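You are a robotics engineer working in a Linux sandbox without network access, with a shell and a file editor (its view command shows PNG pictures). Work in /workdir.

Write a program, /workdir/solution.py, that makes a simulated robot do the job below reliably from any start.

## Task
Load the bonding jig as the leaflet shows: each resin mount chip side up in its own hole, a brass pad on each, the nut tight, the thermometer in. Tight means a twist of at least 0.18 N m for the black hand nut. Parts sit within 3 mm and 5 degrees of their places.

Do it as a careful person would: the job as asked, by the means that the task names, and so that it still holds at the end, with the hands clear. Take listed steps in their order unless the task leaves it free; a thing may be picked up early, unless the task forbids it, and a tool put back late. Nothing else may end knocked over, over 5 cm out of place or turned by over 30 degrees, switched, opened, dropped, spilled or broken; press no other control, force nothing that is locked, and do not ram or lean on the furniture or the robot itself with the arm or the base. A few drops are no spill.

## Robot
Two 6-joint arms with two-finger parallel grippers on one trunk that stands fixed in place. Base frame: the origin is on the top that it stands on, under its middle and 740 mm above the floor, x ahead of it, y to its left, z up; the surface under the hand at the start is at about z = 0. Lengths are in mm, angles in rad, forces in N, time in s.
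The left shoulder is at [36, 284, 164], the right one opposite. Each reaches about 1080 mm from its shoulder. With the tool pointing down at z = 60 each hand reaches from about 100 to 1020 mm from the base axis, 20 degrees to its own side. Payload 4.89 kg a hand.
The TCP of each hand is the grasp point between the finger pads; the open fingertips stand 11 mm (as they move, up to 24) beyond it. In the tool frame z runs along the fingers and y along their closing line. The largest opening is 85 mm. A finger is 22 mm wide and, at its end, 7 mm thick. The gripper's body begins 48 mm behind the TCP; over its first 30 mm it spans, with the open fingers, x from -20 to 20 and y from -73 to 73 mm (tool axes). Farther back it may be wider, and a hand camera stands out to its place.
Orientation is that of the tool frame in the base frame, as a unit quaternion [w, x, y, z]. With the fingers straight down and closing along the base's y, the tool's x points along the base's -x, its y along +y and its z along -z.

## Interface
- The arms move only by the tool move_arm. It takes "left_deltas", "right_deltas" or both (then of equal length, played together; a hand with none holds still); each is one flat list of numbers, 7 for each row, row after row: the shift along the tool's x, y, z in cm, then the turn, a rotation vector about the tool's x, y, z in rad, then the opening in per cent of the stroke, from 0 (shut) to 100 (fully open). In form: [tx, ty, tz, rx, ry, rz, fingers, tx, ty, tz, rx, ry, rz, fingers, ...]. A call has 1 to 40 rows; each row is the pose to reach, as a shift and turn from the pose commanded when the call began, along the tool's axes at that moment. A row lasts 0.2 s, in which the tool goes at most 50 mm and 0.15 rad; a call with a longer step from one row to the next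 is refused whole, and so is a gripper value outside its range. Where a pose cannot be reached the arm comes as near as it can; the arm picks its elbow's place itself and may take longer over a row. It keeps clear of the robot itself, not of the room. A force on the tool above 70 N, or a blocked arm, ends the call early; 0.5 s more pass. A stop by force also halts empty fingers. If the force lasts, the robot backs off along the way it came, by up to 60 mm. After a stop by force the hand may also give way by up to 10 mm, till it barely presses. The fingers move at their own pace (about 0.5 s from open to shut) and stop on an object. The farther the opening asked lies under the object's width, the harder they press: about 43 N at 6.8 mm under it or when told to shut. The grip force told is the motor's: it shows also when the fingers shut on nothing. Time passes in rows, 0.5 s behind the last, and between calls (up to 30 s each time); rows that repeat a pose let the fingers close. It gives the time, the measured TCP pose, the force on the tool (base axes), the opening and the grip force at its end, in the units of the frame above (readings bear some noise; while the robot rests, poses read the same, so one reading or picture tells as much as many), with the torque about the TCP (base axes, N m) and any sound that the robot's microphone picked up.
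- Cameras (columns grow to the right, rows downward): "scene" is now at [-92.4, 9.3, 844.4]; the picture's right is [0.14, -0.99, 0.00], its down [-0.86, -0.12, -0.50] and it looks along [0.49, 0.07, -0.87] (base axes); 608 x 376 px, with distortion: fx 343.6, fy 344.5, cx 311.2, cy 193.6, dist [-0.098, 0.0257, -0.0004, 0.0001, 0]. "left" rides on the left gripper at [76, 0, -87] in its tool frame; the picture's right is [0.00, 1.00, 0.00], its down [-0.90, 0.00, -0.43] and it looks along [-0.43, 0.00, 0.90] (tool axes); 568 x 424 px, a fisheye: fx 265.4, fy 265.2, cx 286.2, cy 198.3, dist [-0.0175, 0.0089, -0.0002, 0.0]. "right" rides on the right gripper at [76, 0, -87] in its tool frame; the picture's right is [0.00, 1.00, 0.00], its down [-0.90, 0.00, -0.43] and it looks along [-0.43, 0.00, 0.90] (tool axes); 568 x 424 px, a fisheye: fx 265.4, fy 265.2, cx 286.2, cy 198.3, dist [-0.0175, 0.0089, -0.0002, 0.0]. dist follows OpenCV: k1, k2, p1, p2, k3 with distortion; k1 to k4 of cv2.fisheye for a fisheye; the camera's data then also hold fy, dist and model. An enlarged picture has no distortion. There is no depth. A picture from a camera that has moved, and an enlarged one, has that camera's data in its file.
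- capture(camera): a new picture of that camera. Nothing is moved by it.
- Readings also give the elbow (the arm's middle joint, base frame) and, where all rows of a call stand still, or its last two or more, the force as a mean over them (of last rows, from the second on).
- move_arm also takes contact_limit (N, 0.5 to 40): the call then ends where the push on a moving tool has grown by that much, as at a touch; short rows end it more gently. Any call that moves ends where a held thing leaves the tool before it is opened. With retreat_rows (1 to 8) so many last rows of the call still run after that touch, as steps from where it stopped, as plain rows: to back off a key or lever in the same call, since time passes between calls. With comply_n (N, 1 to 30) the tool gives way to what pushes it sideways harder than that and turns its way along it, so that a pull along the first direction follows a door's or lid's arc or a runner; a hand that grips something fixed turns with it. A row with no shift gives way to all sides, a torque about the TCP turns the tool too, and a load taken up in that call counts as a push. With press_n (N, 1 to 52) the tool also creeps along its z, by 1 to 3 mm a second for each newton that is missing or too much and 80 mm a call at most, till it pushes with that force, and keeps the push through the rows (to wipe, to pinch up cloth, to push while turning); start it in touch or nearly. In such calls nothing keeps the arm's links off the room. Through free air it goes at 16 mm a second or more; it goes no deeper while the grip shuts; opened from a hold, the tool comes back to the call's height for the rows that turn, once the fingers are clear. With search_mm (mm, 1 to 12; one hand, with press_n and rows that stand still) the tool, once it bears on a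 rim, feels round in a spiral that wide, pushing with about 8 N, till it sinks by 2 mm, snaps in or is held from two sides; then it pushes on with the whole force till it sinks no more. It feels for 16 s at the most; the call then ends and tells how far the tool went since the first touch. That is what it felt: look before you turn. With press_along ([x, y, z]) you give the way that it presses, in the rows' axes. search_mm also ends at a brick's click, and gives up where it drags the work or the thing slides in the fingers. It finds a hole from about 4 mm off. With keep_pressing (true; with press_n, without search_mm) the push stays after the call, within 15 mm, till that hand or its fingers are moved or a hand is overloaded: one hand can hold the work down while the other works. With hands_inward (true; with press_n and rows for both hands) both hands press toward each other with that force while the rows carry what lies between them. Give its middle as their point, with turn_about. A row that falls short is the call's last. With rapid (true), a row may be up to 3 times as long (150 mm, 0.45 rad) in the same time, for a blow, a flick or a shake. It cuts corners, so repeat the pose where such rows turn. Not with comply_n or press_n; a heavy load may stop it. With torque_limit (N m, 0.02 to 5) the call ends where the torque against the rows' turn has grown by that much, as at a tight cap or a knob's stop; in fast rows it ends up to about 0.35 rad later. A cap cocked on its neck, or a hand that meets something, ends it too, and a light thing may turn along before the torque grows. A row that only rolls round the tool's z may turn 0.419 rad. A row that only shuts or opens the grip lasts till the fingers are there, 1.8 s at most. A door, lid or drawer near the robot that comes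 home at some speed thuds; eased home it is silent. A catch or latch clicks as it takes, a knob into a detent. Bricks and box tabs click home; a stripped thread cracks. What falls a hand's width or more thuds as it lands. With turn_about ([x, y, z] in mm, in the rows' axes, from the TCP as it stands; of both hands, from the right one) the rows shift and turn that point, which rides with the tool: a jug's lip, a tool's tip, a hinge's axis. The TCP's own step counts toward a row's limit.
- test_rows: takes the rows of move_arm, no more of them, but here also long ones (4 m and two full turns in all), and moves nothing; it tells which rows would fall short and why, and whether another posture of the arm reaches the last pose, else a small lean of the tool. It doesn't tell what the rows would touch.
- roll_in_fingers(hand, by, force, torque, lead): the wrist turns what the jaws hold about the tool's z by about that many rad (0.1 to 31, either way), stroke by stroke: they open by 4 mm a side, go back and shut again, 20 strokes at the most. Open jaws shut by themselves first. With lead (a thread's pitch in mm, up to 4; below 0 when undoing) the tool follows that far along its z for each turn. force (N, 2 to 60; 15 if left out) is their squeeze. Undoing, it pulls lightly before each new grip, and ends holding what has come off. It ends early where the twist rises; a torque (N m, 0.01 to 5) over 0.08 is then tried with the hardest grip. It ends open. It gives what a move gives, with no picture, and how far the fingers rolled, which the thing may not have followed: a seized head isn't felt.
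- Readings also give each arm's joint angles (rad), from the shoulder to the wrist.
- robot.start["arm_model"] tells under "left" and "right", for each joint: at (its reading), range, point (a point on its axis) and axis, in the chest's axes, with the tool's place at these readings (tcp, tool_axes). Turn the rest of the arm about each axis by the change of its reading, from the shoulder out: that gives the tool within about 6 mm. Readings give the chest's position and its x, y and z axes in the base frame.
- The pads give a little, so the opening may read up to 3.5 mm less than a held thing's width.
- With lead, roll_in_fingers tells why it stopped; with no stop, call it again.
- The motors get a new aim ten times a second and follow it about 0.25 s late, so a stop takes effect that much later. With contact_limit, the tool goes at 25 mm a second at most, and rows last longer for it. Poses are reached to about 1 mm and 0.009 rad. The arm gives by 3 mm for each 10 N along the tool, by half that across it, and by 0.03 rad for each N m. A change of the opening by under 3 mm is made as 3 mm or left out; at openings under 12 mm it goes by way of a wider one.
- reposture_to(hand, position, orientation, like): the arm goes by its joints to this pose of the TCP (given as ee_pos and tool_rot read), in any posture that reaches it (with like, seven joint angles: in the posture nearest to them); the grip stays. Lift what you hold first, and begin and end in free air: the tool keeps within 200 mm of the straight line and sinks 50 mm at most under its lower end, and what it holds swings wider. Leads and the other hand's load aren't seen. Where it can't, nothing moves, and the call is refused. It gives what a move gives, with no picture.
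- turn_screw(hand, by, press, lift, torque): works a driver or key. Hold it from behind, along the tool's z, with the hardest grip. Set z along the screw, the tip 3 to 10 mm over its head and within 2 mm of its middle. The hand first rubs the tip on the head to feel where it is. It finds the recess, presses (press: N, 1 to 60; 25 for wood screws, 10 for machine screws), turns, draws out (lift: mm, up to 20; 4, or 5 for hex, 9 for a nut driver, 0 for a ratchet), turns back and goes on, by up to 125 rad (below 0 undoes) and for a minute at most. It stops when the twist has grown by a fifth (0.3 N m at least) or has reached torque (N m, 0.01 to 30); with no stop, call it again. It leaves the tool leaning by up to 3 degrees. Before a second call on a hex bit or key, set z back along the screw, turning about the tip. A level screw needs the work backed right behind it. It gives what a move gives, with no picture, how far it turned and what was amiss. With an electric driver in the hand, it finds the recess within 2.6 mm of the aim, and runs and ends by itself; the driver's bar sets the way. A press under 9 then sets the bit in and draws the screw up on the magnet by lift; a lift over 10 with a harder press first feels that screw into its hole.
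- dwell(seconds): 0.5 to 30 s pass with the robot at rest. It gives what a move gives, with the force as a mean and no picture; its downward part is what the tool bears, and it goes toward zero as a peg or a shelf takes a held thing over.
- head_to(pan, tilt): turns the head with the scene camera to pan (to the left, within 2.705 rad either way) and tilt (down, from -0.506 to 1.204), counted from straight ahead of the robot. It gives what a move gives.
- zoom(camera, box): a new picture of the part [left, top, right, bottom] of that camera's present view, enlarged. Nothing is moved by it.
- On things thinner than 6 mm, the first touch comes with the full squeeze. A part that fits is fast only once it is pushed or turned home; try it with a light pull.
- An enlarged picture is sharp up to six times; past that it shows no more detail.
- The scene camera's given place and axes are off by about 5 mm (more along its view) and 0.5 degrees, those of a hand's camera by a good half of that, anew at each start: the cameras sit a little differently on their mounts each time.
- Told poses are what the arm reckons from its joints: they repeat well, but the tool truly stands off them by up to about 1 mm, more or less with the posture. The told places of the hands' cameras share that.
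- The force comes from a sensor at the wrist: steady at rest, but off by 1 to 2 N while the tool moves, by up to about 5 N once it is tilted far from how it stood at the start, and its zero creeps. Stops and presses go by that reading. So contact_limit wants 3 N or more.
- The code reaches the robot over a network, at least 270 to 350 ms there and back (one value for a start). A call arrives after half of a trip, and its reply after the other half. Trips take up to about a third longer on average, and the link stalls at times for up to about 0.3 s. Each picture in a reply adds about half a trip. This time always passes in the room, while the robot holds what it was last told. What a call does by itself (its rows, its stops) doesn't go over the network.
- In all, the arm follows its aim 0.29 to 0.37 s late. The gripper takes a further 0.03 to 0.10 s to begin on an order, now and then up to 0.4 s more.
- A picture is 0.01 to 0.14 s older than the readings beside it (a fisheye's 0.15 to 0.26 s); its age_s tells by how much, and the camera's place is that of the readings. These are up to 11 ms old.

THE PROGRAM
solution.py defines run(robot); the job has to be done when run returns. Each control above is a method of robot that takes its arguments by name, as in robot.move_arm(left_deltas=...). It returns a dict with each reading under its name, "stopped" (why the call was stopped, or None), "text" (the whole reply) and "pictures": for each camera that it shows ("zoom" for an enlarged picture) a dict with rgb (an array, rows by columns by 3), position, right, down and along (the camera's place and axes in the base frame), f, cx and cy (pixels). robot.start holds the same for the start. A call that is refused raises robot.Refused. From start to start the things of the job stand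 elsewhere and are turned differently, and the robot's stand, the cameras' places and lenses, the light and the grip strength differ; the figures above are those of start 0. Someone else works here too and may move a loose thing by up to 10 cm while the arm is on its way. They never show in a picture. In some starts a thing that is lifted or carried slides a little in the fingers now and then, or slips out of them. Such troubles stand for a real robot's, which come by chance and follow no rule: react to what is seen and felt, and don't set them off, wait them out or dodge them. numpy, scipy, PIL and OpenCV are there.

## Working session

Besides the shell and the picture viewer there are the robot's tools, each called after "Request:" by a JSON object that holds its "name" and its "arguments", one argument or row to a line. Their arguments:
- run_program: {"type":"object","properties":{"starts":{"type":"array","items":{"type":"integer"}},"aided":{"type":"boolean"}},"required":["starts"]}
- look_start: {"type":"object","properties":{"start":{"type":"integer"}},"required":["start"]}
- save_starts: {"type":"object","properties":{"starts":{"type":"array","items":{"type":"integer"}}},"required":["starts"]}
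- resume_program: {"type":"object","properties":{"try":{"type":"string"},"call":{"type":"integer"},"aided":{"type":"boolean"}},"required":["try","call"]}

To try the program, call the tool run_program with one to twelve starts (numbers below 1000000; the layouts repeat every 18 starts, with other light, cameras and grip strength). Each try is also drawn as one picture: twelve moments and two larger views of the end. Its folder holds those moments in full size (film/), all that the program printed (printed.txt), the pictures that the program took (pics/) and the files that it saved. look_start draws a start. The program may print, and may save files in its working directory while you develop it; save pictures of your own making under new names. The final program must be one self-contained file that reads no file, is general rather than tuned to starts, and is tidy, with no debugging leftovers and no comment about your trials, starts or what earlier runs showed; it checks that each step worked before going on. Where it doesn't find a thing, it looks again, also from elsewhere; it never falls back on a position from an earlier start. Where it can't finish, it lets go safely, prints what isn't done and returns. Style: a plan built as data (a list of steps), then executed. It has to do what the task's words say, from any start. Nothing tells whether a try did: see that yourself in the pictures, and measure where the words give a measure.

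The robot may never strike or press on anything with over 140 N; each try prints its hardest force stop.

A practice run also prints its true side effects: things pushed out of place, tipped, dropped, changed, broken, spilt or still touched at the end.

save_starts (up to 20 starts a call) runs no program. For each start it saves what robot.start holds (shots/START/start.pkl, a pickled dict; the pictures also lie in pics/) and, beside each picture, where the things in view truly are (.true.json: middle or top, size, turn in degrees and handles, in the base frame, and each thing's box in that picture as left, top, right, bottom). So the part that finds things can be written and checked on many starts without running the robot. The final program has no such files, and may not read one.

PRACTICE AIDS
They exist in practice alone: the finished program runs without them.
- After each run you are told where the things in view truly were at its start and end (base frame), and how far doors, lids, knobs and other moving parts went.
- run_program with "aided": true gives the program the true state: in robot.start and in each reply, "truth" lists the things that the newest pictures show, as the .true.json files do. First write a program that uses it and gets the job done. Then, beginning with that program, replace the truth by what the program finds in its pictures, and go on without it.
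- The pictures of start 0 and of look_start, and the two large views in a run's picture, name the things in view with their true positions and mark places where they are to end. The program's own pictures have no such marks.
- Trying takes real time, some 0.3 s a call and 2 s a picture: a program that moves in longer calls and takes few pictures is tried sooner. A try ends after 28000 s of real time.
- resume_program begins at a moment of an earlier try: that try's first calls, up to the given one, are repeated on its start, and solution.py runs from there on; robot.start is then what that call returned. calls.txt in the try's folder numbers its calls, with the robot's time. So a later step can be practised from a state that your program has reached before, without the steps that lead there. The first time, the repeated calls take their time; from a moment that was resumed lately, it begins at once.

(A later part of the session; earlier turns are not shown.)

View /tmp/m.png

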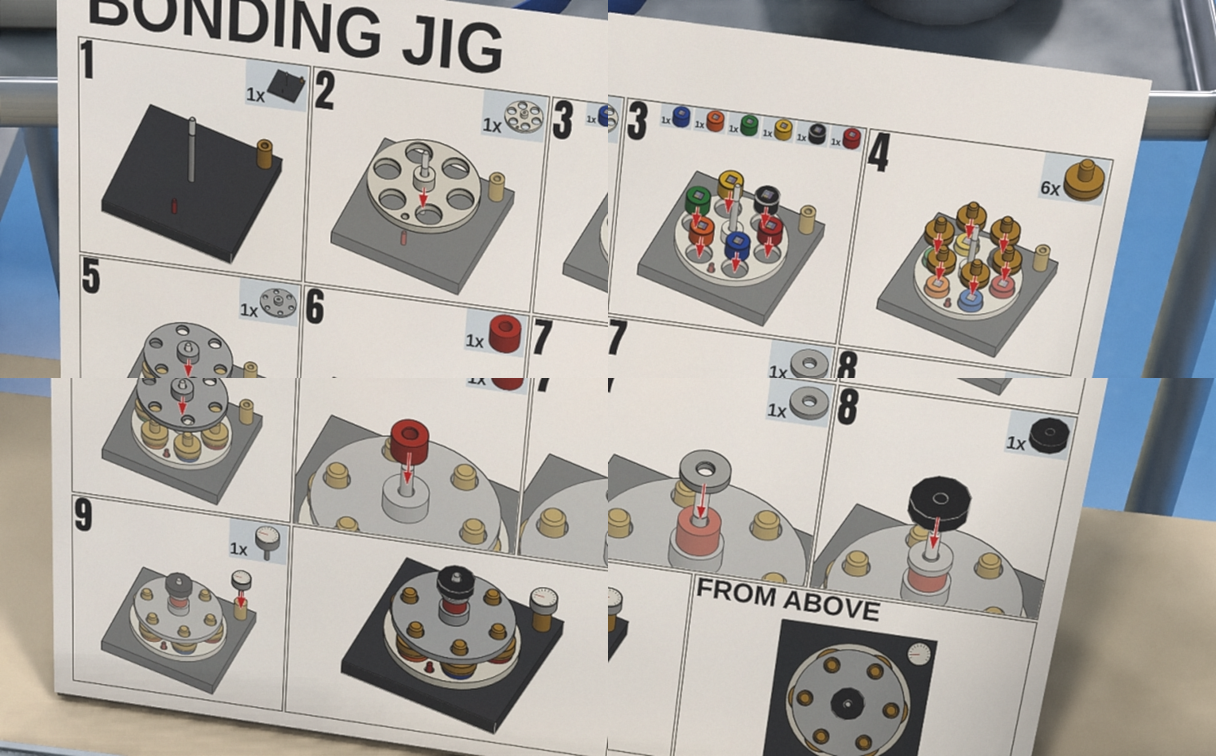

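View /tmp/m2.png

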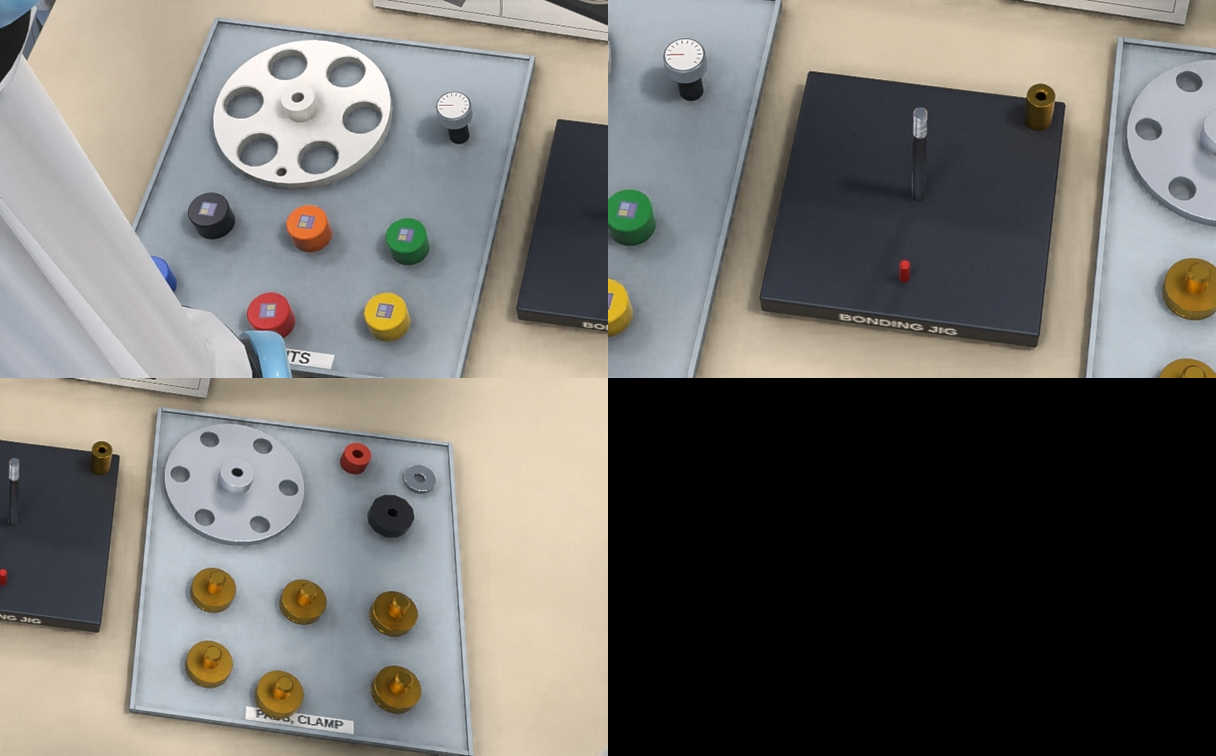

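```bash
cd /workdir; python3 -c "
from PIL import Image
import pickle
for part in range(2):
  W=Image.new('RGB',(608*3,376*3))
  for i in range(9):
    s=pickle.load(open(f'shots/{i+9*part}/start.pkl','rb'))
    W.paste(Image.fromarray(s['pictures']['scene']['rgb']),((i%3)*608,(i//3)*376))
  W.save(f'/tmp/m{part}.png')
import json
for i in range(18):
    s=pickle.load(open(f'shots/{i}/start.pkl','rb'))
    T={}
    for c in ['scene','left','right']:
        for t in json.load(open(f'shots/{i}/pics/000_{c}.true.json'))['things']:
            T[(t['name'],tuple(t['centre']))]=t
    print(i,s['left_ee_pos'],s['right_ee_pos'],s['head pan, tilt'],s['pictures']['scene']['position'], s['chest position'])
    print('   ','; '.join(f\"{t['name'].replace('resin mount','').replace('brass pressure ','')} {[int(x) for x in t['centre']]} {int(t['yaw'])} {t['tilt'] or ''}\" for t in T.values()))
"
```

```text
0 [577.7, 190.3, 321.0] [630.2, -280.2, 253.4] [0.136, 1.049] [-92.4   9.3 844.4] [-0.0, -0.1, 164.0]
    bonding jig base [390, 70, 58] -90 ; white locating disc [455, 355, 21] -90 ; red  [275, 327, 18] 100 ; black  [350, 395, 18] -90 ; yellow  [287, 245, 18] -90 ; green  [350, 245, 18] -90 ; orange  [350, 320, 18] -90 ; blue  [291, 421, 18] 77 ; pad [354, -105, 23] -90 ; pad [354, -180, 23] -90 ; pad [354, -255, 23] -90 ; pad [286, -105, 23] -90 ; pad [268, -162, 23] -56 ; pad [286, -255, 23] -90 ; pressure plate [465, -118, 19] -90 ; red buffer sleeve [505, -225, 16] -90 
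1 [561.0, 16.4, 322.8] [450.2, -521.2, 345.9] [-0.222, 1.122] [-98.5 -13.9 839.5] [0.1, -0.1, 163.9]
    bonding jig base [290, -30, 58] -90 ; white locating disc [351, 282, 21] -167 ; red  [187, 220, 18] -90 ; black  [231, 319, 18] 86 ; yellow  [187, 145, 18] -90 ; green  [250, 145, 18] -90 ; orange  [232, 236, 18] 89 ; blue  [187, 295, 18] -90 ; pad [254, -205, 23] -90 ; pad [254, -280, 23] -90 ; pad [254, -355, 23] -90 ; pad [186, -205, 23] -90 ; pad [193, -260, 23] 5 ; pad [168, -361, 23] -7 ; pressure plate [365, -218, 19] -90 ; red buffer sleeve [449, -424, 8] 74 
2 [553.0, 93.3, 338.5] [541.2, -481.5, 329.4] [-0.127, 1.087] [-94.9  -8.4 841.9] [0.1, 0.2, 164.0]
    bonding jig base [340, 20, 58] -90 ; white locating disc [410, 320, 21] -90 ; red  [242, 285, 18] -90 ; black  [304, 360, 18] -90 ; yellow  [242, 210, 18] -90 ; green  [305, 210, 18] -90 ; orange  [305, 285, 18] -90 ; blue  [252, 353, 18] 28 ; pad [304, -155, 23] -90 ; pad [304, -230, 23] -90 ; pad [304, -305, 23] -90 ; pad [236, -155, 23] -90 ; pad [236, -230, 23] -90 ; pad [236, -305, 23] -90 ; pressure plate [415, -168, 19] -90 ; red buffer sleeve [439, -285, 16] -146 
3 [524.5, 199.5, 272.0] [648.6, -376.2, 252.4] [0.068, 1.094] [-95.    4.4 841.4] [0.0, -0.0, 163.9]
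    bonding jig base [340, 70, 58] -90 ; white locating disc [414, 379, 21] -13 ; red  [237, 320, 18] -90 ; black  [294, 434, 18] 7 ; yellow  [237, 245, 18] -90 ; green  [210, 385, 18] -162 ; orange  [286, 334, 18] -112 ; blue  [214, 445, 20] 75 9; pad [304, -105, 23] -90 ; pad [304, -180, 23] -90 ; pad [304, -236, 23] -118 ; pad [236, -105, 23] -90 ; pad [226, -193, 23] 5 ; pad [236, -255, 23] -90 ; pressure plate [415, -118, 19] -90 ; red buffer sleeve [344, -298, 16] 171 
4 [597.8, 318.2, 283.3] [525.1, -197.3, 269.5] [0.23, 1.033] [-91.4  16.  843.8] [-0.1, -0.2, 164.0]
    bonding jig base [290, 120, 58] -90 ; white locating disc [355, 405, 21] -90 ; black  [247, 482, 18] 32 ; yellow  [187, 295, 18] -90 ; green  [250, 295, 18] -90 ; orange  [250, 370, 18] -90 ; pad [254, -55, 23] -90 ; pad [254, -130, 23] -90 ; pad [254, -205, 23] -90 ; pad [186, -55, 23] -90 ; pad [186, -130, 23] -90 ; pad [186, -205, 23] -90 ; pressure plate [365, -68, 19] -90 ; red buffer sleeve [312, -249, 16] -167 ; thick washer [395, -233, 11] -90 ; dial thermometer [355, 280, 30] -90 
5 [556.4, 68.6, 309.1] [568.1, -396.9, 290.7] [0.091, 1.119] [-96.9   5.8 839.8] [0.2, 0.1, 163.8]
    bonding jig base [290, 20, 58] -90 ; white locating disc [355, 305, 21] -90 ; red  [187, 270, 18] -90 ; black  [233, 355, 18] 20 ; yellow  [187, 195, 18] -90 ; green  [250, 195, 18] -90 ; orange  [233, 275, 18] -99 ; blue  [184, 329, 18] -178 ; pad [254, -155, 23] -90 ; pad [254, -230, 23] -90 ; pad [254, -305, 23] -90 ; pad [186, -155, 23] -90 ; pad [189, -213, 23] 22 ; pad [186, -305, 23] -90 ; pressure plate [365, -168, 19] -90 ; red buffer sleeve [405, -275, 16] -90 
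6 [558.9, 46.7, 291.1] [589.8, -378.2, 315.8] [0.36, 1.201] [-106.5   20.1  834.9] [-0.0, -0.0, 163.9]
    bonding jig base [340, 20, 58] -90 ; white locating disc [405, 305, 21] -90 ; red  [237, 270, 18] -90 ; black  [288, 347, 18] -79 ; yellow  [237, 195, 18] -90 ; green  [300, 195, 18] -90 ; orange  [300, 270, 18] -90 ; blue  [237, 345, 18] -90 ; pad [304, -155, 23] -90 ; pad [304, -230, 23] -90 ; pad [293, -291, 23] 20 ; pad [236, -155, 23] -90 ; pad [254, -224, 23] -90 ; pad [227, -334, 23] 179 ; pressure plate [415, -168, 19] -90 ; red buffer sleeve [455, -275, 16] -90 
7 [471.9, -51.5, 247.1] [486.2, -600.4, 264.0] [0.141, 1.08] [-94.6   9.2 842.2] [0.1, -0.0, 164.2]
    bonding jig base [340, -30, 58] -90 ; white locating disc [405, 255, 21] -90 ; red  [225, 222, 18] -53 ; black  [285, 329, 18] -45 ; yellow  [237, 145, 18] -90 ; green  [300, 145, 18] -90 ; orange  [300, 220, 18] -90 ; blue  [237, 295, 18] -90 ; pad [277, -271, 23] 70 ; pad [408, -318, 23] 9 ; pad [304, -355, 23] -90 ; pad [236, -205, 23] -90 ; pad [213, -278, 23] 135 ; pad [236, -355, 23] -90 ; pressure plate [415, -218, 19] -90 ; red buffer sleeve [455, -325, 16] -90 
8 [522.7, 204.3, 343.0] [555.1, -254.3, 316.6] [0.225, 1.08] [-95.5  14.8 842.3] [0.2, 0.1, 163.8]
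    bonding jig base [340, 120, 58] -90 ; white locating disc [405, 405, 21] -90 ; red  [237, 370, 18] -90 ; black  [299, 462, 18] 127 ; yellow  [237, 295, 18] -90 ; green  [300, 295, 18] -90 ; orange  [300, 370, 18] -90 ; blue  [248, 459, 18] 87 ; pad [304, -55, 23] -90 ; pad [304, -130, 23] -90 ; pad [304, -205, 23] -90 ; pad [236, -55, 23] -90 ; pad [236, -130, 23] -90 ; pad [221, -238, 23] 96 ; pressure plate [415, -68, 19] -90 ; red buffer sleeve [464, -185, 16] 38 
9 [624.7, 322.6, 296.5] [536.3, -164.1, 268.4] [0.229, 1.016] [-91.3  16.  846.6] [0.2, 0.2, 164.0]
    bonding jig base [390, 120, 58] -90 ; white locating disc [455, 405, 21] -90 ; red  [273, 351, 18] -97 ; black  [350, 445, 18] -90 ; yellow  [287, 295, 18] -90 ; green  [350, 295, 18] -90 ; orange  [350, 370, 18] -90 ; blue  [277, 482, 18] 28 ; pad [359, -59, 23] -91 ; pad [359, -134, 23] -91 ; pad [375, -246, 23] -53 ; pad [291, -58, 23] -91 ; pad [291, -133, 23] -91 ; pad [290, -208, 23] -91 ; pressure plate [470, -73, 19] -91 ; red buffer sleeve [509, -180, 16] -91 
10 [559.7, 40.2, 326.7] [631.1, -497.2, 342.0] [-0.021, 1.098] [-95.2  -1.3 841.1] [-0.2, 0.1, 163.9]
    bonding jig base [340, 20, 58] -90 ; white locating disc [417, 330, 21] 95 ; red  [217, 261, 18] -138 ; black  [300, 345, 18] -90 ; yellow  [237, 195, 18] -90 ; green  [229, 370, 18] 164 ; orange  [281, 241, 18] 8 ; blue  [248, 320, 18] -76 ; pad [304, -155, 23] -90 ; pad [316, -255, 23] 161 ; pad [290, -324, 23] -17 ; pad [236, -155, 23] -90 ; pad [236, -230, 23] -90 ; pad [215, -287, 23] 54 ; pressure plate [415, -168, 19] -90 ; red buffer sleeve [455, -275, 16] -90 
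11 [464.3, 314.8, 322.4] [549.1, -113.8, 346.6] [0.473, 1.066] [-99.6  30.9 842.1] [0.1, -0.2, 164.1]
    bonding jig base [390, 170, 58] -90 ; white locating disc [455, 455, 21] -90 ; red  [281, 462, 18] 10 ; black  [335, 484, 18] 77 ; yellow  [287, 345, 18] -90 ; green  [350, 345, 18] -90 ; orange  [331, 434, 18] 113 ; blue  [224, 569, 10] 42 ; pad [354, -5, 23] -90 ; pad [354, -80, 23] -90 ; pad [354, -155, 23] -90 ; pad [286, -5, 23] -90 ; pad [286, -80, 23] -90 ; pad [286, -155, 23] -90 ; pressure plate [465, -18, 19] -90 ; red buffer sleeve [505, -125, 16] -90 
12 [637.0, 69.6, 297.0] [504.9, -447.3, 328.2] [-0.11, 1.105] [-96.   -7.1 840.7] [-0.0, -0.1, 164.0]
    bonding jig base [340, -30, 58] -90 ; white locating disc [403, 276, 21] -6 ; red  [237, 220, 18] -90 ; black  [288, 265, 18] 9 ; yellow  [237, 145, 18] -90 ; green  [300, 145, 18] -90 ; orange  [300, 220, 18] -90 ; blue  [214, 269, 18] 54 ; pad [304, -205, 23] -90 ; pad [304, -280, 23] -90 ; pad [308, -338, 23] -9 ; pad [236, -205, 23] -90 ; pad [224, -277, 23] -69 ; pad [242, -390, 23] -39 ; pressure plate [415, -218, 19] -90 ; red buffer sleeve [357, -394, 16] 117 
13 [549.9, 109.1, 305.0] [642.1, -470.0, 331.6] [0.089, 1.08] [-93.9   5.9 842.1] [-0.2, 0.0, 164.2]
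    bonding jig base [340, 20, 58] -90 ; white locating disc [405, 305, 21] -90 ; red  [237, 270, 18] -90 ; black  [300, 345, 18] -90 ; yellow  [237, 195, 18] -90 ; green  [300, 195, 18] -90 ; orange  [293, 278, 18] -85 ; blue  [237, 345, 18] -90 ; pad [311, -172, 23] -90 ; pad [311, -247, 23] -90 ; pad [311, -322, 23] -90 ; pad [243, -172, 23] -90 ; pad [243, -247, 23] -90 ; pad [241, -307, 23] 13 ; pressure plate [422, -185, 19] -90 ; red buffer sleeve [361, -366, 16] 39 
14 [689.1, 264.8, 243.7] [630.8, -192.1, 291.4] [0.183, 0.927] [-85.1  14.  853.2] [0.1, 0.1, 164.1]
    bonding jig base [340, 120, 58] -90 ; white locating disc [405, 405, 21] -90 ; yellow  [237, 295, 18] -90 ; green  [300, 295, 18] -90 ; orange  [300, 370, 18] -90 ; pad [304, -55, 23] -90 ; pad [304, -130, 23] -90 ; pad [304, -205, 23] -90 ; pad [236, -55, 23] -90 ; pad [221, -135, 23] 129 ; pad [232, -235, 23] -144 ; pressure plate [415, -68, 19] -90 ; red buffer sleeve [386, -163, 16] -99 ; thick washer [465, -246, 11] -17 ; dial thermometer [405, 280, 30] -90 ; black hand nut [363, -232, 16] 17 
15 [555.4, 76.1, 301.7] [619.3, -435.1, 330.3] [-0.105, 1.148] [-99.2  -6.4 837.9] [0.0, -0.1, 164.1]
    bonding jig base [290, 20, 58] -90 ; white locating disc [355, 305, 21] -90 ; red  [182, 277, 18] 104 ; black  [237, 366, 18] 50 ; yellow  [187, 195, 18] -90 ; green  [250, 195, 18] -90 ; orange  [250, 270, 18] -90 ; blue  [180, 366, 18] -167 ; pad [254, -155, 23] -90 ; pad [254, -212, 23] -134 ; pad [254, -305, 23] -90 ; pad [186, -155, 23] -90 ; pad [172, -246, 23] 23 ; pad [177, -327, 23] -117 ; pressure plate [365, -168, 19] -90 ; red buffer sleeve [405, -275, 16] -90 
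16 [560.2, 252.9, 266.7] [534.6, -170.0, 246.0] [0.072, 1.087] [-94.5   4.7 841.8] [-0.0, -0.1, 164.0]
    bonding jig base [340, 120, 58] -90 ; white locating disc [405, 405, 21] -90 ; red  [237, 370, 18] -90 ; black  [300, 445, 18] -90 ; yellow  [237, 295, 18] -90 ; green  [300, 295, 18] -90 ; orange  [290, 347, 18] -24 ; blue  [222, 473, 18] 139 ; pad [304, -55, 23] -90 ; pad [307, -156, 23] -20 ; pad [288, -235, 23] 39 ; pad [236, -55, 23] -90 ; pad [234, -110, 23] 1 ; pad [221, -242, 23] 121 ; pressure plate [415, -68, 19] -90 ; red buffer sleeve [455, -175, 16] -90 
17 [552.4, 99.3, 307.4] [457.5, -420.1, 325.8] [-0.054, 1.086] [-94.3  -3.6 841.9] [-0.0, -0.0, 163.9]
    bonding jig base [340, 20, 58] -90 ; white locating disc [405, 305, 21] -90 ; red  [237, 270, 18] -90 ; black  [300, 345, 18] -90 ; yellow  [237, 195, 18] -90 ; green  [300, 195, 18] -90 ; orange  [300, 270, 18] -90 ; blue  [226, 319, 18] 161 ; pad [304, -155, 23] -90 ; pad [304, -230, 23] -90 ; pad [294, -324, 23] -60 ; pad [236, -155, 23] -90 ; pad [245, -242, 23] 28 ; pad [236, -305, 23] -90 ; pressure plate [415, -168, 19] -90 ; red buffer sleeve [455, -275, 16] -90 
```

View /tmp/m0.png

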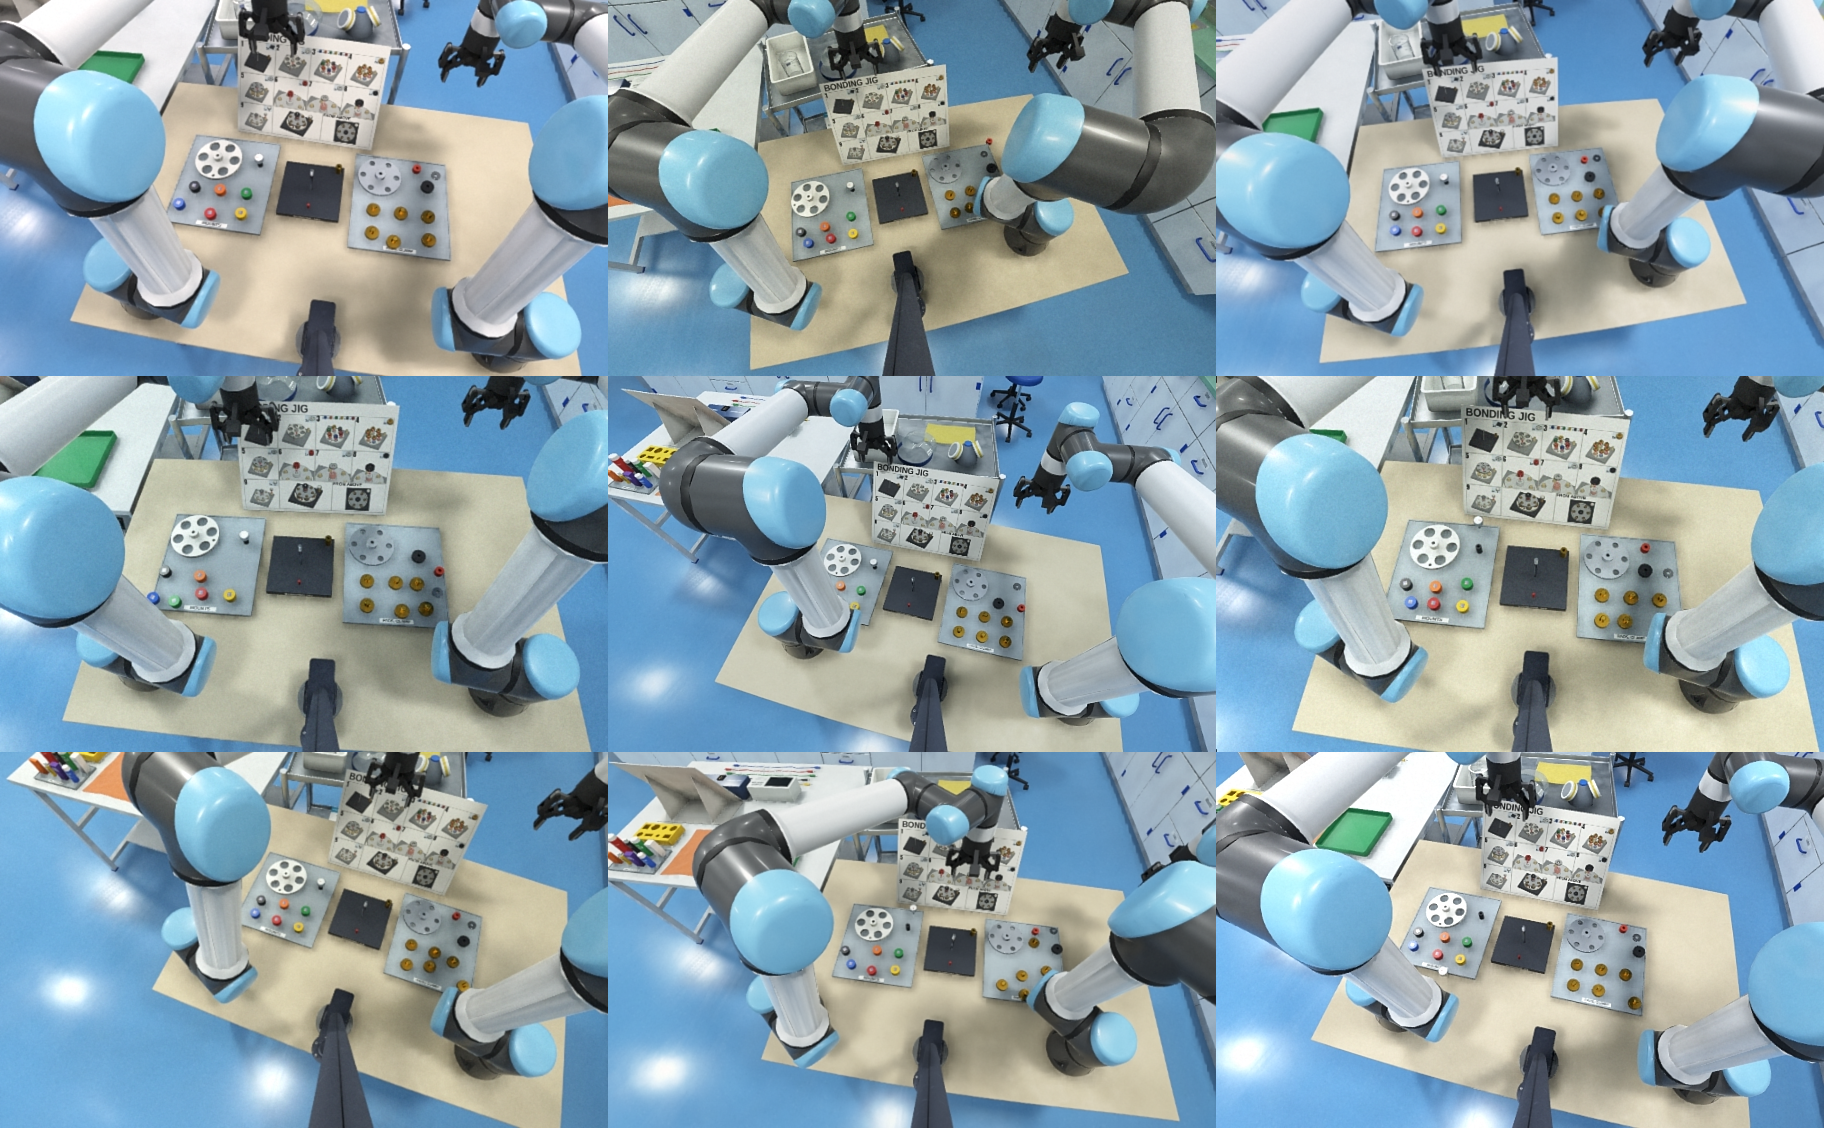

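View /tmp/m1.png

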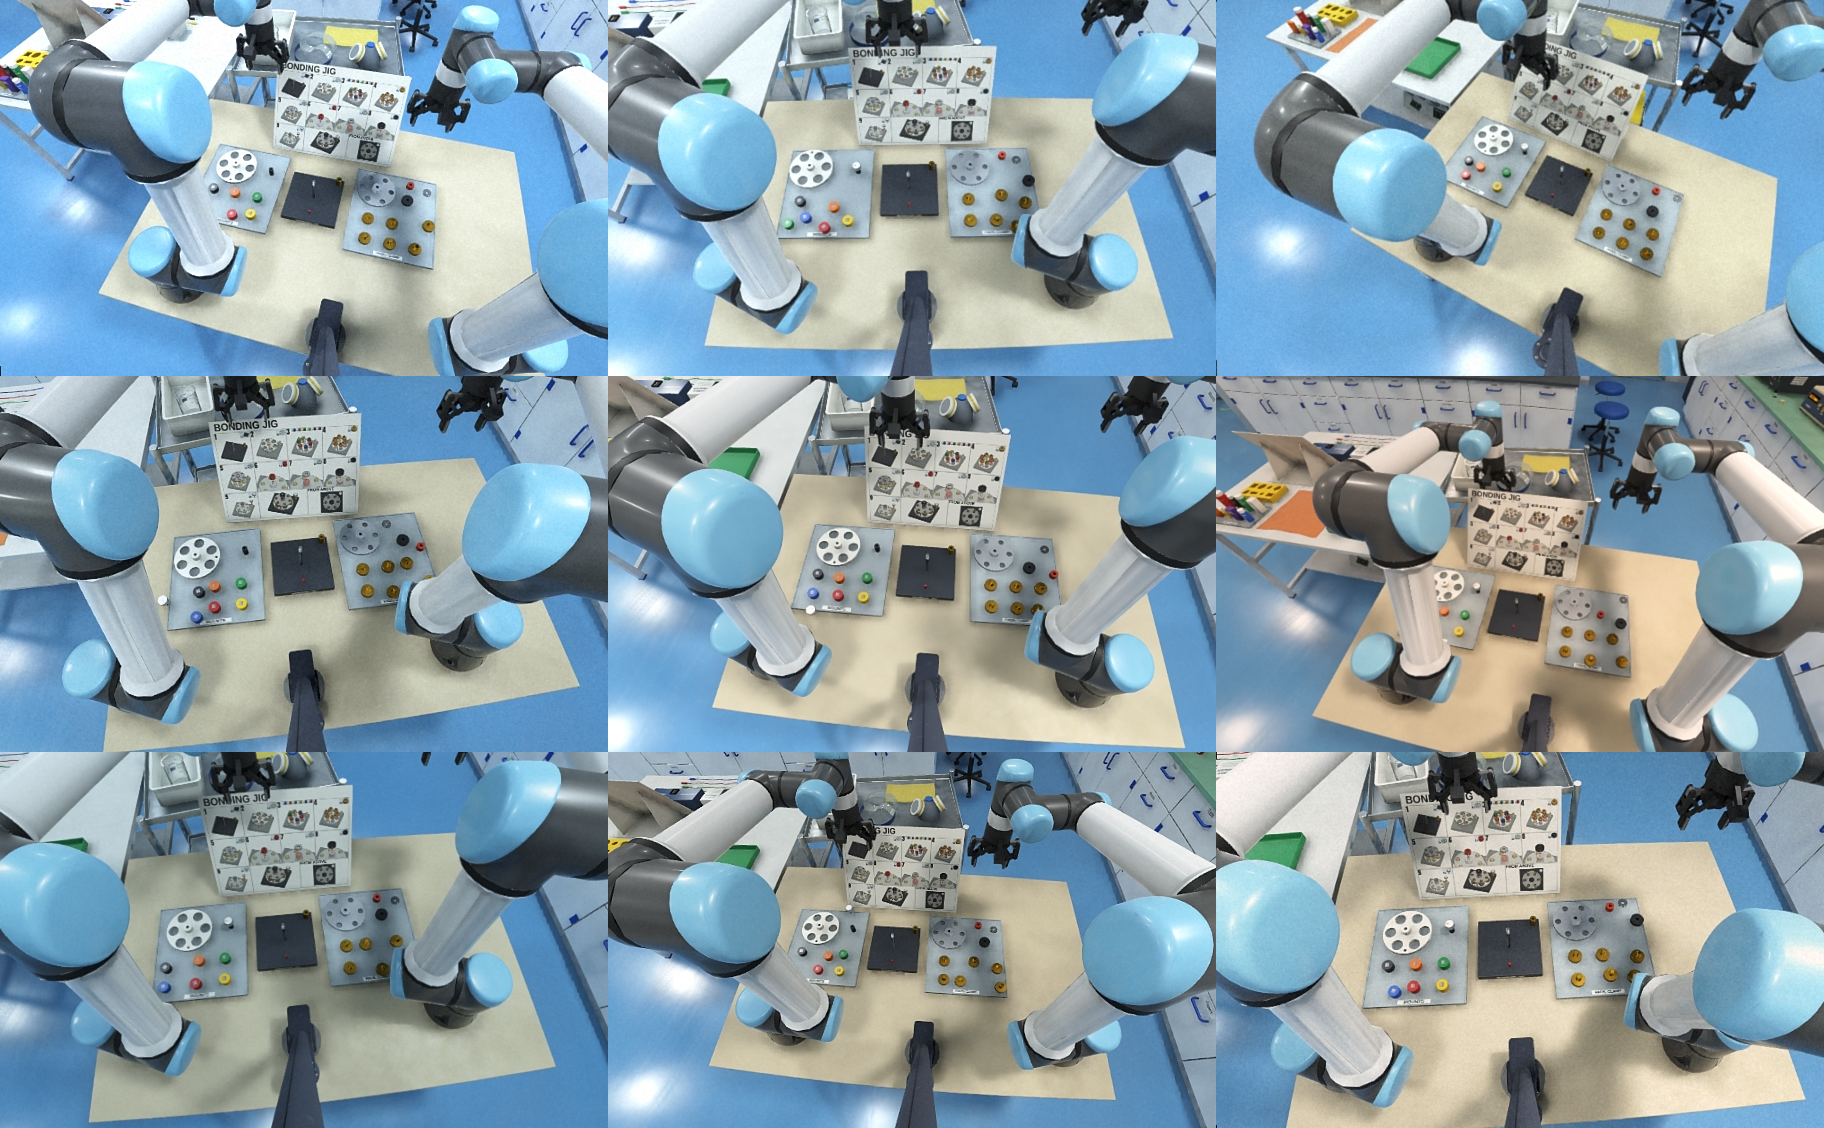

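```bash
cd /workdir; cat > solution.py <<'EOF'
import numpy as np, json, pickle
from PIL import Image
from scipy.spatial.transform import Rotation as Rot
def Rq(q): return Rot.from_quat([q[1],q[2],q[3],q[0]]).as_matrix()
DOWN=np.diag([-1.,1,-1])
def rows(st,h,p,R,n,g=100):
    p0=np.array(st[h+'_ee_pos']);R0=Rq(st[h+'_tool_rot'])
    d=R0.T@(np.array(p)-p0)/10; rv=Rot.from_matrix(R0.T@R).as_rotvec()
    out=[]
    for i in range(1,n+1): out+=list(d*i/n)+list(rv*i/n)+[g]
    return [float(x) for x in out]
def proj(c,P):
    d=np.array(P)-c['position']; x,y,z=d@c['right'],d@c['down'],d@c['along']
    x/=z;y/=z;r2=x*x+y*y;k=c['dist'];s=1+k[0]*r2+k[1]*r2*r2
    return c['cx']+c['f']*x*s,c['cy']+c['fy']*y*s
def run(robot):
    st=robot.start
    b=[t for t in st['truth'] if 'jig base' in t['name']][0]['centre'] if isinstance(st['truth'],list) else print(st['truth'])
    bx,by=b[0],b[1]
    tilt=Rot.from_euler('y',0.44).as_matrix()@DOWN
    st=robot.move_arm(left_deltas=rows(st,'left',[bx-85,by+250,230],tilt,16),right_deltas=rows(st,'right',[bx-85,by-200,230],tilt,16))
    print(st['text'])
    out={}
    for h in ['left','right']:
        r=robot.capture(camera=h); out[h]=r['pictures'][h]; out[h+'_t']=r['truth']
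        r=robot.zoom(camera=h,box=[100,30,470,306]); out[h+'z']=r['pictures']['zoom']; out[h+'z_t']=r['truth']
    c=robot.start['pictures']['scene']
    st=robot.move_arm(left_deltas=rows(st,'left',[bx+100,by+400,330],DOWN,12),right_deltas=rows(st,'right',[bx+100,by-400,330],DOWN,12))
    u,v=proj(c,[bx+270,by-70,190])
    r=robot.zoom(camera='scene',box=[int(u-50),int(v-31),int(u+50),int(v+31)]); out['leaf']=r['pictures']['zoom']; print(r['truth'])
    pickle.dump(out,open('out.pkl','wb'))
EOF
```

```text
(no output)
```

Request:
{"name": "run_program", "arguments": {
  "starts": [0,3],
  "aided": true
}}

```text
start 0: the program ran to its end; ended at 10 s after 7 calls; force stops 0; side effects: none; picture: runs/003_start0/film.png
truly, at the start (base frame, mm): bonding jig base middle [390.0, 70.0, 58.0], turned -90.0 degrees; white locating disc middle [455.0, 355.0, 21.0], turned -90.0 degrees; red resin mount middle [275.0, 327.0, 18.0], turned 100.0 degrees; black resin mount middle [350.0, 395.0, 18.0], turned -90.0 degrees; yellow resin mount middle [287.0, 245.0, 18.0], turned -90.0 degrees; green resin mount middle [350.0, 245.0, 18.0], turned -90.0 degrees; orange resin mount middle [350.0, 320.0, 18.0], turned -90.0 degrees; blue resin mount middle [291.0, 421.0, 18.0], turned 77.0 degrees; brass pressure pad middle [354.0, -105.0, 23.0], turned -90.0 degrees; brass pressure pad middle [354.0, -180.0, 23.0], turned -90.0 degrees; brass pressure pad middle [354.0, -255.0, 23.0], turned -90.0 degrees; brass pressure pad middle [286.0, -105.0, 23.0], turned -90.0 degrees; brass pressure pad middle [268.0, -162.0, 23.0], turned -56.0 degrees; brass pressure pad middle [286.0, -255.0, 23.0], turned -90.0 degrees; pressure plate middle [465.0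, -118.0, 19.0], turned -90.0 degrees; red buffer sleeve middle [505.0, -225.0, 16.0], turned -90.0 degrees
truly, at the end (base frame, mm): bonding jig base middle [390.0, 70.0, 58.0], turned -90.0 degrees; white locating disc middle [455.0, 355.0, 21.0], turned -90.0 degrees; red resin mount middle [275.0, 327.0, 18.0], turned 100.0 degrees; black resin mount middle [350.0, 395.0, 18.0], turned -90.0 degrees; yellow resin mount middle [287.0, 245.0, 18.0], turned -90.0 degrees; green resin mount middle [350.0, 245.0, 18.0], turned -90.0 degrees; orange resin mount middle [350.0, 320.0, 18.0], turned -90.0 degrees; blue resin mount middle [291.0, 421.0, 18.0], turned 77.0 degrees; brass pressure pad middle [354.0, -105.0, 23.0], turned -90.0 degrees; brass pressure pad middle [354.0, -180.0, 23.0], turned -90.0 degrees; brass pressure pad middle [354.0, -255.0, 23.0], turned -90.0 degrees; brass pressure pad middle [286.0, -105.0, 23.0], turned -90.0 degrees; brass pressure pad middle [268.0, -162.0, 23.0], turned -56.0 degrees; brass pressure pad middle [286.0, -255.0, 23.0], turned -90.0 degrees; pressure plate middle [465.0, -118.0, 19.0], turned -90.0 degrees; red buffer sleeve middle [505.0, -225.0, 16.0], turned -90.0 degrees
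ght joints allow a turn about the tool's z of: [2.618, -3.316]
chest position: [-0.0, -0.1, 164.0]
chest axes: [[1.0, 0.0, 0.0], [0.0, 1.0, 0.0], [0.0, 0.0, 1.0]]
head pan, tilt: [0.136, 1.049]
[{'name': 'bonding jig base', 'centre': [390.0, 70.0, 58.0], 'size': [170.0, 170.0, 116.0], 'yaw': -90.0, 'tilt': 0, 'foot_top_z': [0.0, 116.0]}, {'name': 'white locating disc', 'centre': [455.0, 355.0, 21.0], 'size': [138.0, 138.0, 26.0], 'yaw': -90.0, 'tilt': 0, 'foot_top_z': [8.0, 34.0]}, {'name': 'red resin mount', 'centre': [275.0, 327.0, 18.0], 'size': [30.0, 30.0, 20.0], 'yaw': 100.0, 'tilt': 0, 'foot_top_z': [8.0, 28.0]}, {'name': 'black resin mount', 'centre': [350.0, 395.0, 18.0], 'size': [30.0, 30.0, 20.0], 'yaw': -90.0, 'tilt': 0, 'foot_top_z': [8.0, 28.0]}, {'name': 'yellow resin mount', 'centre': [287.0, 245.0, 18.0], 'size': [30.0, 30.0, 20.0], 'yaw': -90.0, 'tilt': 0, 'foot_top_z': [8.0, 28.0]}, {'name': 'green resin mount', 'centre': [350.0, 245.0, 18.0], 'size': [30.0, 30.0, 20.0], 'yaw': -90.0, 'tilt': 0, 'foot_top_z': [8.0, 28.0]}, {'name': 'orange resin mount', 'centre': [350.0, 320.0, 18.0], 'size': [30.0, 30.0, 20.0], 'yaw': -90.0, 'tilt': 0, 'foot_top_z': [8.0, 28.0]}, {'name': 'blue resin mount', 'centre': [291.0, 421.0, 18.0], 'size': [30.0, 30.0, 20.0], 'yaw': 77.0, 'tilt': 0, 'foot_top_z': [8.0, 28.0]}, {'name': 'brass pressure pad', 'centre': [354.0, -105.0, 23.0], 'size': [37.0, 37.0, 29.0], 'yaw': -90.0, 'tilt': 0, 'foot_top_z': [8.0, 37.0]}, {'name': 'brass pressure pad', 'centre': [354.0, -180.0, 23.0], 'size': [37.0, 37.0, 29.0], 'yaw': -90.0, 'tilt': 0, 'foot_top_z': [8.0, 37.0]}, {'name': 'brass pressure pad', 'centre': [354.0, -255.0, 23.0], 'size': [37.0, 37.0, 29.0], 'yaw': -90.0, 'tilt': 0, 'foot_top_z': [8.0, 37.0]}, {'name': 'brass pressure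 pad', 'centre': [286.0, -105.0, 23.0], 'size': [37.0, 37.0, 29.0], 'yaw': -90.0, 'tilt': 0, 'foot_top_z': [8.0, 37.0]}, {'name': 'brass pressure pad', 'centre': [268.0, -162.0, 23.0], 'size': [37.0, 37.0, 29.0], 'yaw': -56.0, 'tilt': 0, 'foot_top_z': [8.0, 37.0]}, {'name': 'brass pressure pad', 'centre': [286.0, -255.0, 23.0], 'size': [37.0, 37.0, 29.0], 'yaw': -90.0, 'tilt': 0, 'foot_top_z': [8.0, 37.0]}, {'name': 'pressure plate', 'centre': [465.0, -118.0, 19.0], 'size': [124.0, 124.0, 22.0], 'yaw': -90.0, 'tilt': 0, 'foot_top_z': [8.0, 30.0]}, {'name': 'red buffer sleeve', 'centre': [505.0, -225.0, 16.0], 'size': [24.0, 24.0, 16.0], 'yaw': -90.0, 'tilt': 0, 'foot_top_z': [8.0, 24.0]}]

start 3: the program ran to its end; ended at 10 s after 7 calls; force stops 0; side effects: none; picture: runs/003_start3/film.png
truly, at the start (base frame, mm): bonding jig base middle [340.0, 70.0, 58.0], turned -90.0 degrees; white locating disc middle [414.0, 379.0, 21.0], turned -13.0 degrees; red resin mount middle [237.0, 320.0, 18.0], turned -90.0 degrees; black resin mount middle [294.0, 434.0, 18.0], turned 7.0 degrees; yellow resin mount middle [237.0, 245.0, 18.0], turned -90.0 degrees; green resin mount middle [210.0, 385.0, 18.0], turned -162.0 degrees; orange resin mount middle [286.0, 334.0, 18.0], turned -112.0 degrees; blue resin mount middle [214.0, 445.0, 20.0], turned 75.0 degrees; brass pressure pad middle [304.0, -105.0, 23.0], turned -90.0 degrees; brass pressure pad middle [304.0, -180.0, 23.0], turned -90.0 degrees; brass pressure pad middle [304.0, -236.0, 23.0], turned -118.0 degrees; brass pressure pad middle [236.0, -105.0, 23.0], turned -90.0 degrees; brass pressure pad middle [226.0, -193.0, 23.0], turned 5.0 degrees; brass pressure pad middle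 [236.0, -255.0, 23.0], turned -90.0 degrees; pressure plate middle [415.0, -118.0, 19.0], turned -90.0 degrees; red buffer sleeve middle [344.0, -298.0, 16.0], turned 171.0 degrees
truly, at the end (base frame, mm): bonding jig base middle [340.0, 70.0, 58.0], turned -90.0 degrees; white locating disc middle [414.0, 379.0, 21.0], turned -13.0 degrees; red resin mount middle [237.0, 320.0, 18.0], turned -90.0 degrees; black resin mount middle [294.0, 434.0, 18.0], turned 7.0 degrees; yellow resin mount middle [237.0, 245.0, 18.0], turned -90.0 degrees; green resin mount middle [210.0, 385.0, 18.0], turned -162.0 degrees; orange resin mount middle [286.0, 334.0, 18.0], turned -112.0 degrees; blue resin mount middle [214.0, 445.0, 20.0], turned 75.0 degrees; brass pressure pad middle [304.0, -105.0, 23.0], turned -90.0 degrees; brass pressure pad middle [304.0, -180.0, 23.0], turned -90.0 degrees; brass pressure pad middle [304.0, -236.0, 23.0], turned -118.0 degrees; brass pressure pad middle [236.0, -105.0, 23.0], turned -90.0 degrees; brass pressure pad middle [226.0, -193.0, 23.0], turned 5.0 degrees; brass pressure pad middle [236.0, -255.0, 23.0], turned -90.0 degrees; pressure plate middle [415.0, -118.0, 19.0], turned -90.0 degrees; red buffer sleeve middle [344.0, -298.0, 16.0], turned 171.0 degrees
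right joints allow a turn about the tool's z of: [2.618, -3.316]
chest position: [0.0, -0.0, 163.9]
chest axes: [[1.0, 0.0, 0.0], [0.0, 1.0, 0.0], [0.0, 0.0, 1.0]]
head pan, tilt: [0.068, 1.094]
[{'name': 'bonding jig base', 'centre': [340.0, 70.0, 58.0], 'size': [170.0, 170.0, 116.0], 'yaw': -90.0, 'tilt': 0, 'foot_top_z': [0.0, 116.0]}, {'name': 'white locating disc', 'centre': [414.0, 379.0, 21.0], 'size': [138.0, 138.0, 26.0], 'yaw': -13.0, 'tilt': 0, 'foot_top_z': [8.0, 34.0]}, {'name': 'red resin mount', 'centre': [237.0, 320.0, 18.0], 'size': [30.0, 30.0, 20.0], 'yaw': -90.0, 'tilt': 0, 'foot_top_z': [8.0, 28.0]}, {'name': 'black resin mount', 'centre': [294.0, 434.0, 18.0], 'size': [30.0, 30.0, 20.0], 'yaw': 7.0, 'tilt': 0, 'foot_top_z': [8.0, 28.0]}, {'name': 'yellow resin mount', 'centre': [237.0, 245.0, 18.0], 'size': [30.0, 30.0, 20.0], 'yaw': -90.0, 'tilt': 0, 'foot_top_z': [8.0, 28.0]}, {'name': 'green resin mount', 'centre': [210.0, 385.0, 18.0], 'size': [30.0, 30.0, 20.0], 'yaw': -162.0, 'tilt': 0, 'foot_top_z': [8.0, 28.0]}, {'name': 'orange resin mount', 'centre': [286.0, 334.0, 18.0], 'size': [30.0, 30.0, 20.0], 'yaw': -112.0, 'tilt': 0, 'foot_top_z': [8.0, 28.0]}, {'name': 'blue resin mount', 'centre': [214.0, 445.0, 20.0], 'size': [30.0, 30.0, 20.0], 'yaw': 75.0, 'tilt': 9, 'foot_top_z': [7.0, 33.0]}, {'name': 'brass pressure pad', 'centre': [304.0, -105.0, 23.0], 'size': [37.0, 37.0, 29.0], 'yaw': -90.0, 'tilt': 0, 'foot_top_z': [8.0, 37.0]}, {'name': 'brass pressure pad', 'centre': [304.0, -180.0, 23.0], 'size': [37.0, 37.0, 29.0], 'yaw': -90.0, 'tilt': 0, 'foot_top_z': [8.0, 37.0]}, {'name': 'brass pressure pad', 'centre': [304.0, -236.0, 23.0], 'size': [37.0, 37.0, 29.0], 'yaw': -118.0, 'tilt': 0, 'foot_top_z': [8.0, 37.0]}, {'name': 'brass pressure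 pad', 'centre': [236.0, -105.0, 23.0], 'size': [37.0, 37.0, 29.0], 'yaw': -90.0, 'tilt': 0, 'foot_top_z': [8.0, 37.0]}, {'name': 'brass pressure pad', 'centre': [226.0, -193.0, 23.0], 'size': [37.0, 37.0, 29.0], 'yaw': 5.0, 'tilt': 0, 'foot_top_z': [8.0, 37.0]}, {'name': 'brass pressure pad', 'centre': [236.0, -255.0, 23.0], 'size': [37.0, 37.0, 29.0], 'yaw': -90.0, 'tilt': 0, 'foot_top_z': [8.0, 37.0]}, {'name': 'pressure plate', 'centre': [415.0, -118.0, 19.0], 'size': [124.0, 124.0, 22.0], 'yaw': -90.0, 'tilt': 0, 'foot_top_z': [8.0, 30.0]}, {'name': 'red buffer sleeve', 'centre': [344.0, -298.0, 16.0], 'size': [24.0, 24.0, 16.0], 'yaw': 171.0, 'tilt': 0, 'foot_top_z': [8.0, 24.0]}]
```

```bash
cd /workdir; cat > /tmp/v.py <<'EOF'
import pickle,sys
from PIL import Image
W=Image.new('RGB',(608*3,424*3))
for j,d in enumerate(['003_start0','003_start3']):
    o=pickle.load(open(f'runs/{d}/out.pkl','rb'))
    for i,k in enumerate(['leftz','rightz','leaf']):
        W.paste(Image.fromarray(o[k]['rgb']),(i*608,j*424))
    if j==0:
        for i,k in enumerate(['left','right']): W.paste(Image.fromarray(o[k]['rgb']),(i*608,2*424))
        print({k:v for k,v in o['leftz'].items() if k!='rgb'})
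        print([t['name'] for t in o['leftz_t']],[t['name'] for t in o['right_t']])
W.save('/tmp/m.png')
EOF
python3 /tmp/v.py
```

```text
{'position': array([272.7, 320.4, 342.4]), 'right': array([-3.2e-03,  1.0e+00,  2.0e-04]), 'down': array([1.    , 0.0032, 0.006 ]), 'along': array([ 6.e-03,  2.e-04, -1.e+00]), 'f': 274.1, 'cx': 286.8, 'cy': 340.4, 'age_s': 0.208}
['bonding jig base', 'white locating disc', 'red resin mount', 'black resin mount', 'yellow resin mount', 'green resin mount', 'orange resin mount', 'blue resin mount', 'brass pressure pad', 'brass pressure pad', 'brass pressure pad', 'brass pressure pad', 'brass pressure pad', 'brass pressure pad', 'pressure plate', 'red buffer sleeve'] ['bonding jig base', 'white locating disc', 'red resin mount', 'black resin mount', 'yellow resin mount', 'green resin mount', 'orange resin mount', 'blue resin mount', 'brass pressure pad', 'brass pressure pad', 'brass pressure pad', 'brass pressure pad', 'brass pressure pad', 'brass pressure pad', 'pressure plate', 'red buffer sleeve']
```

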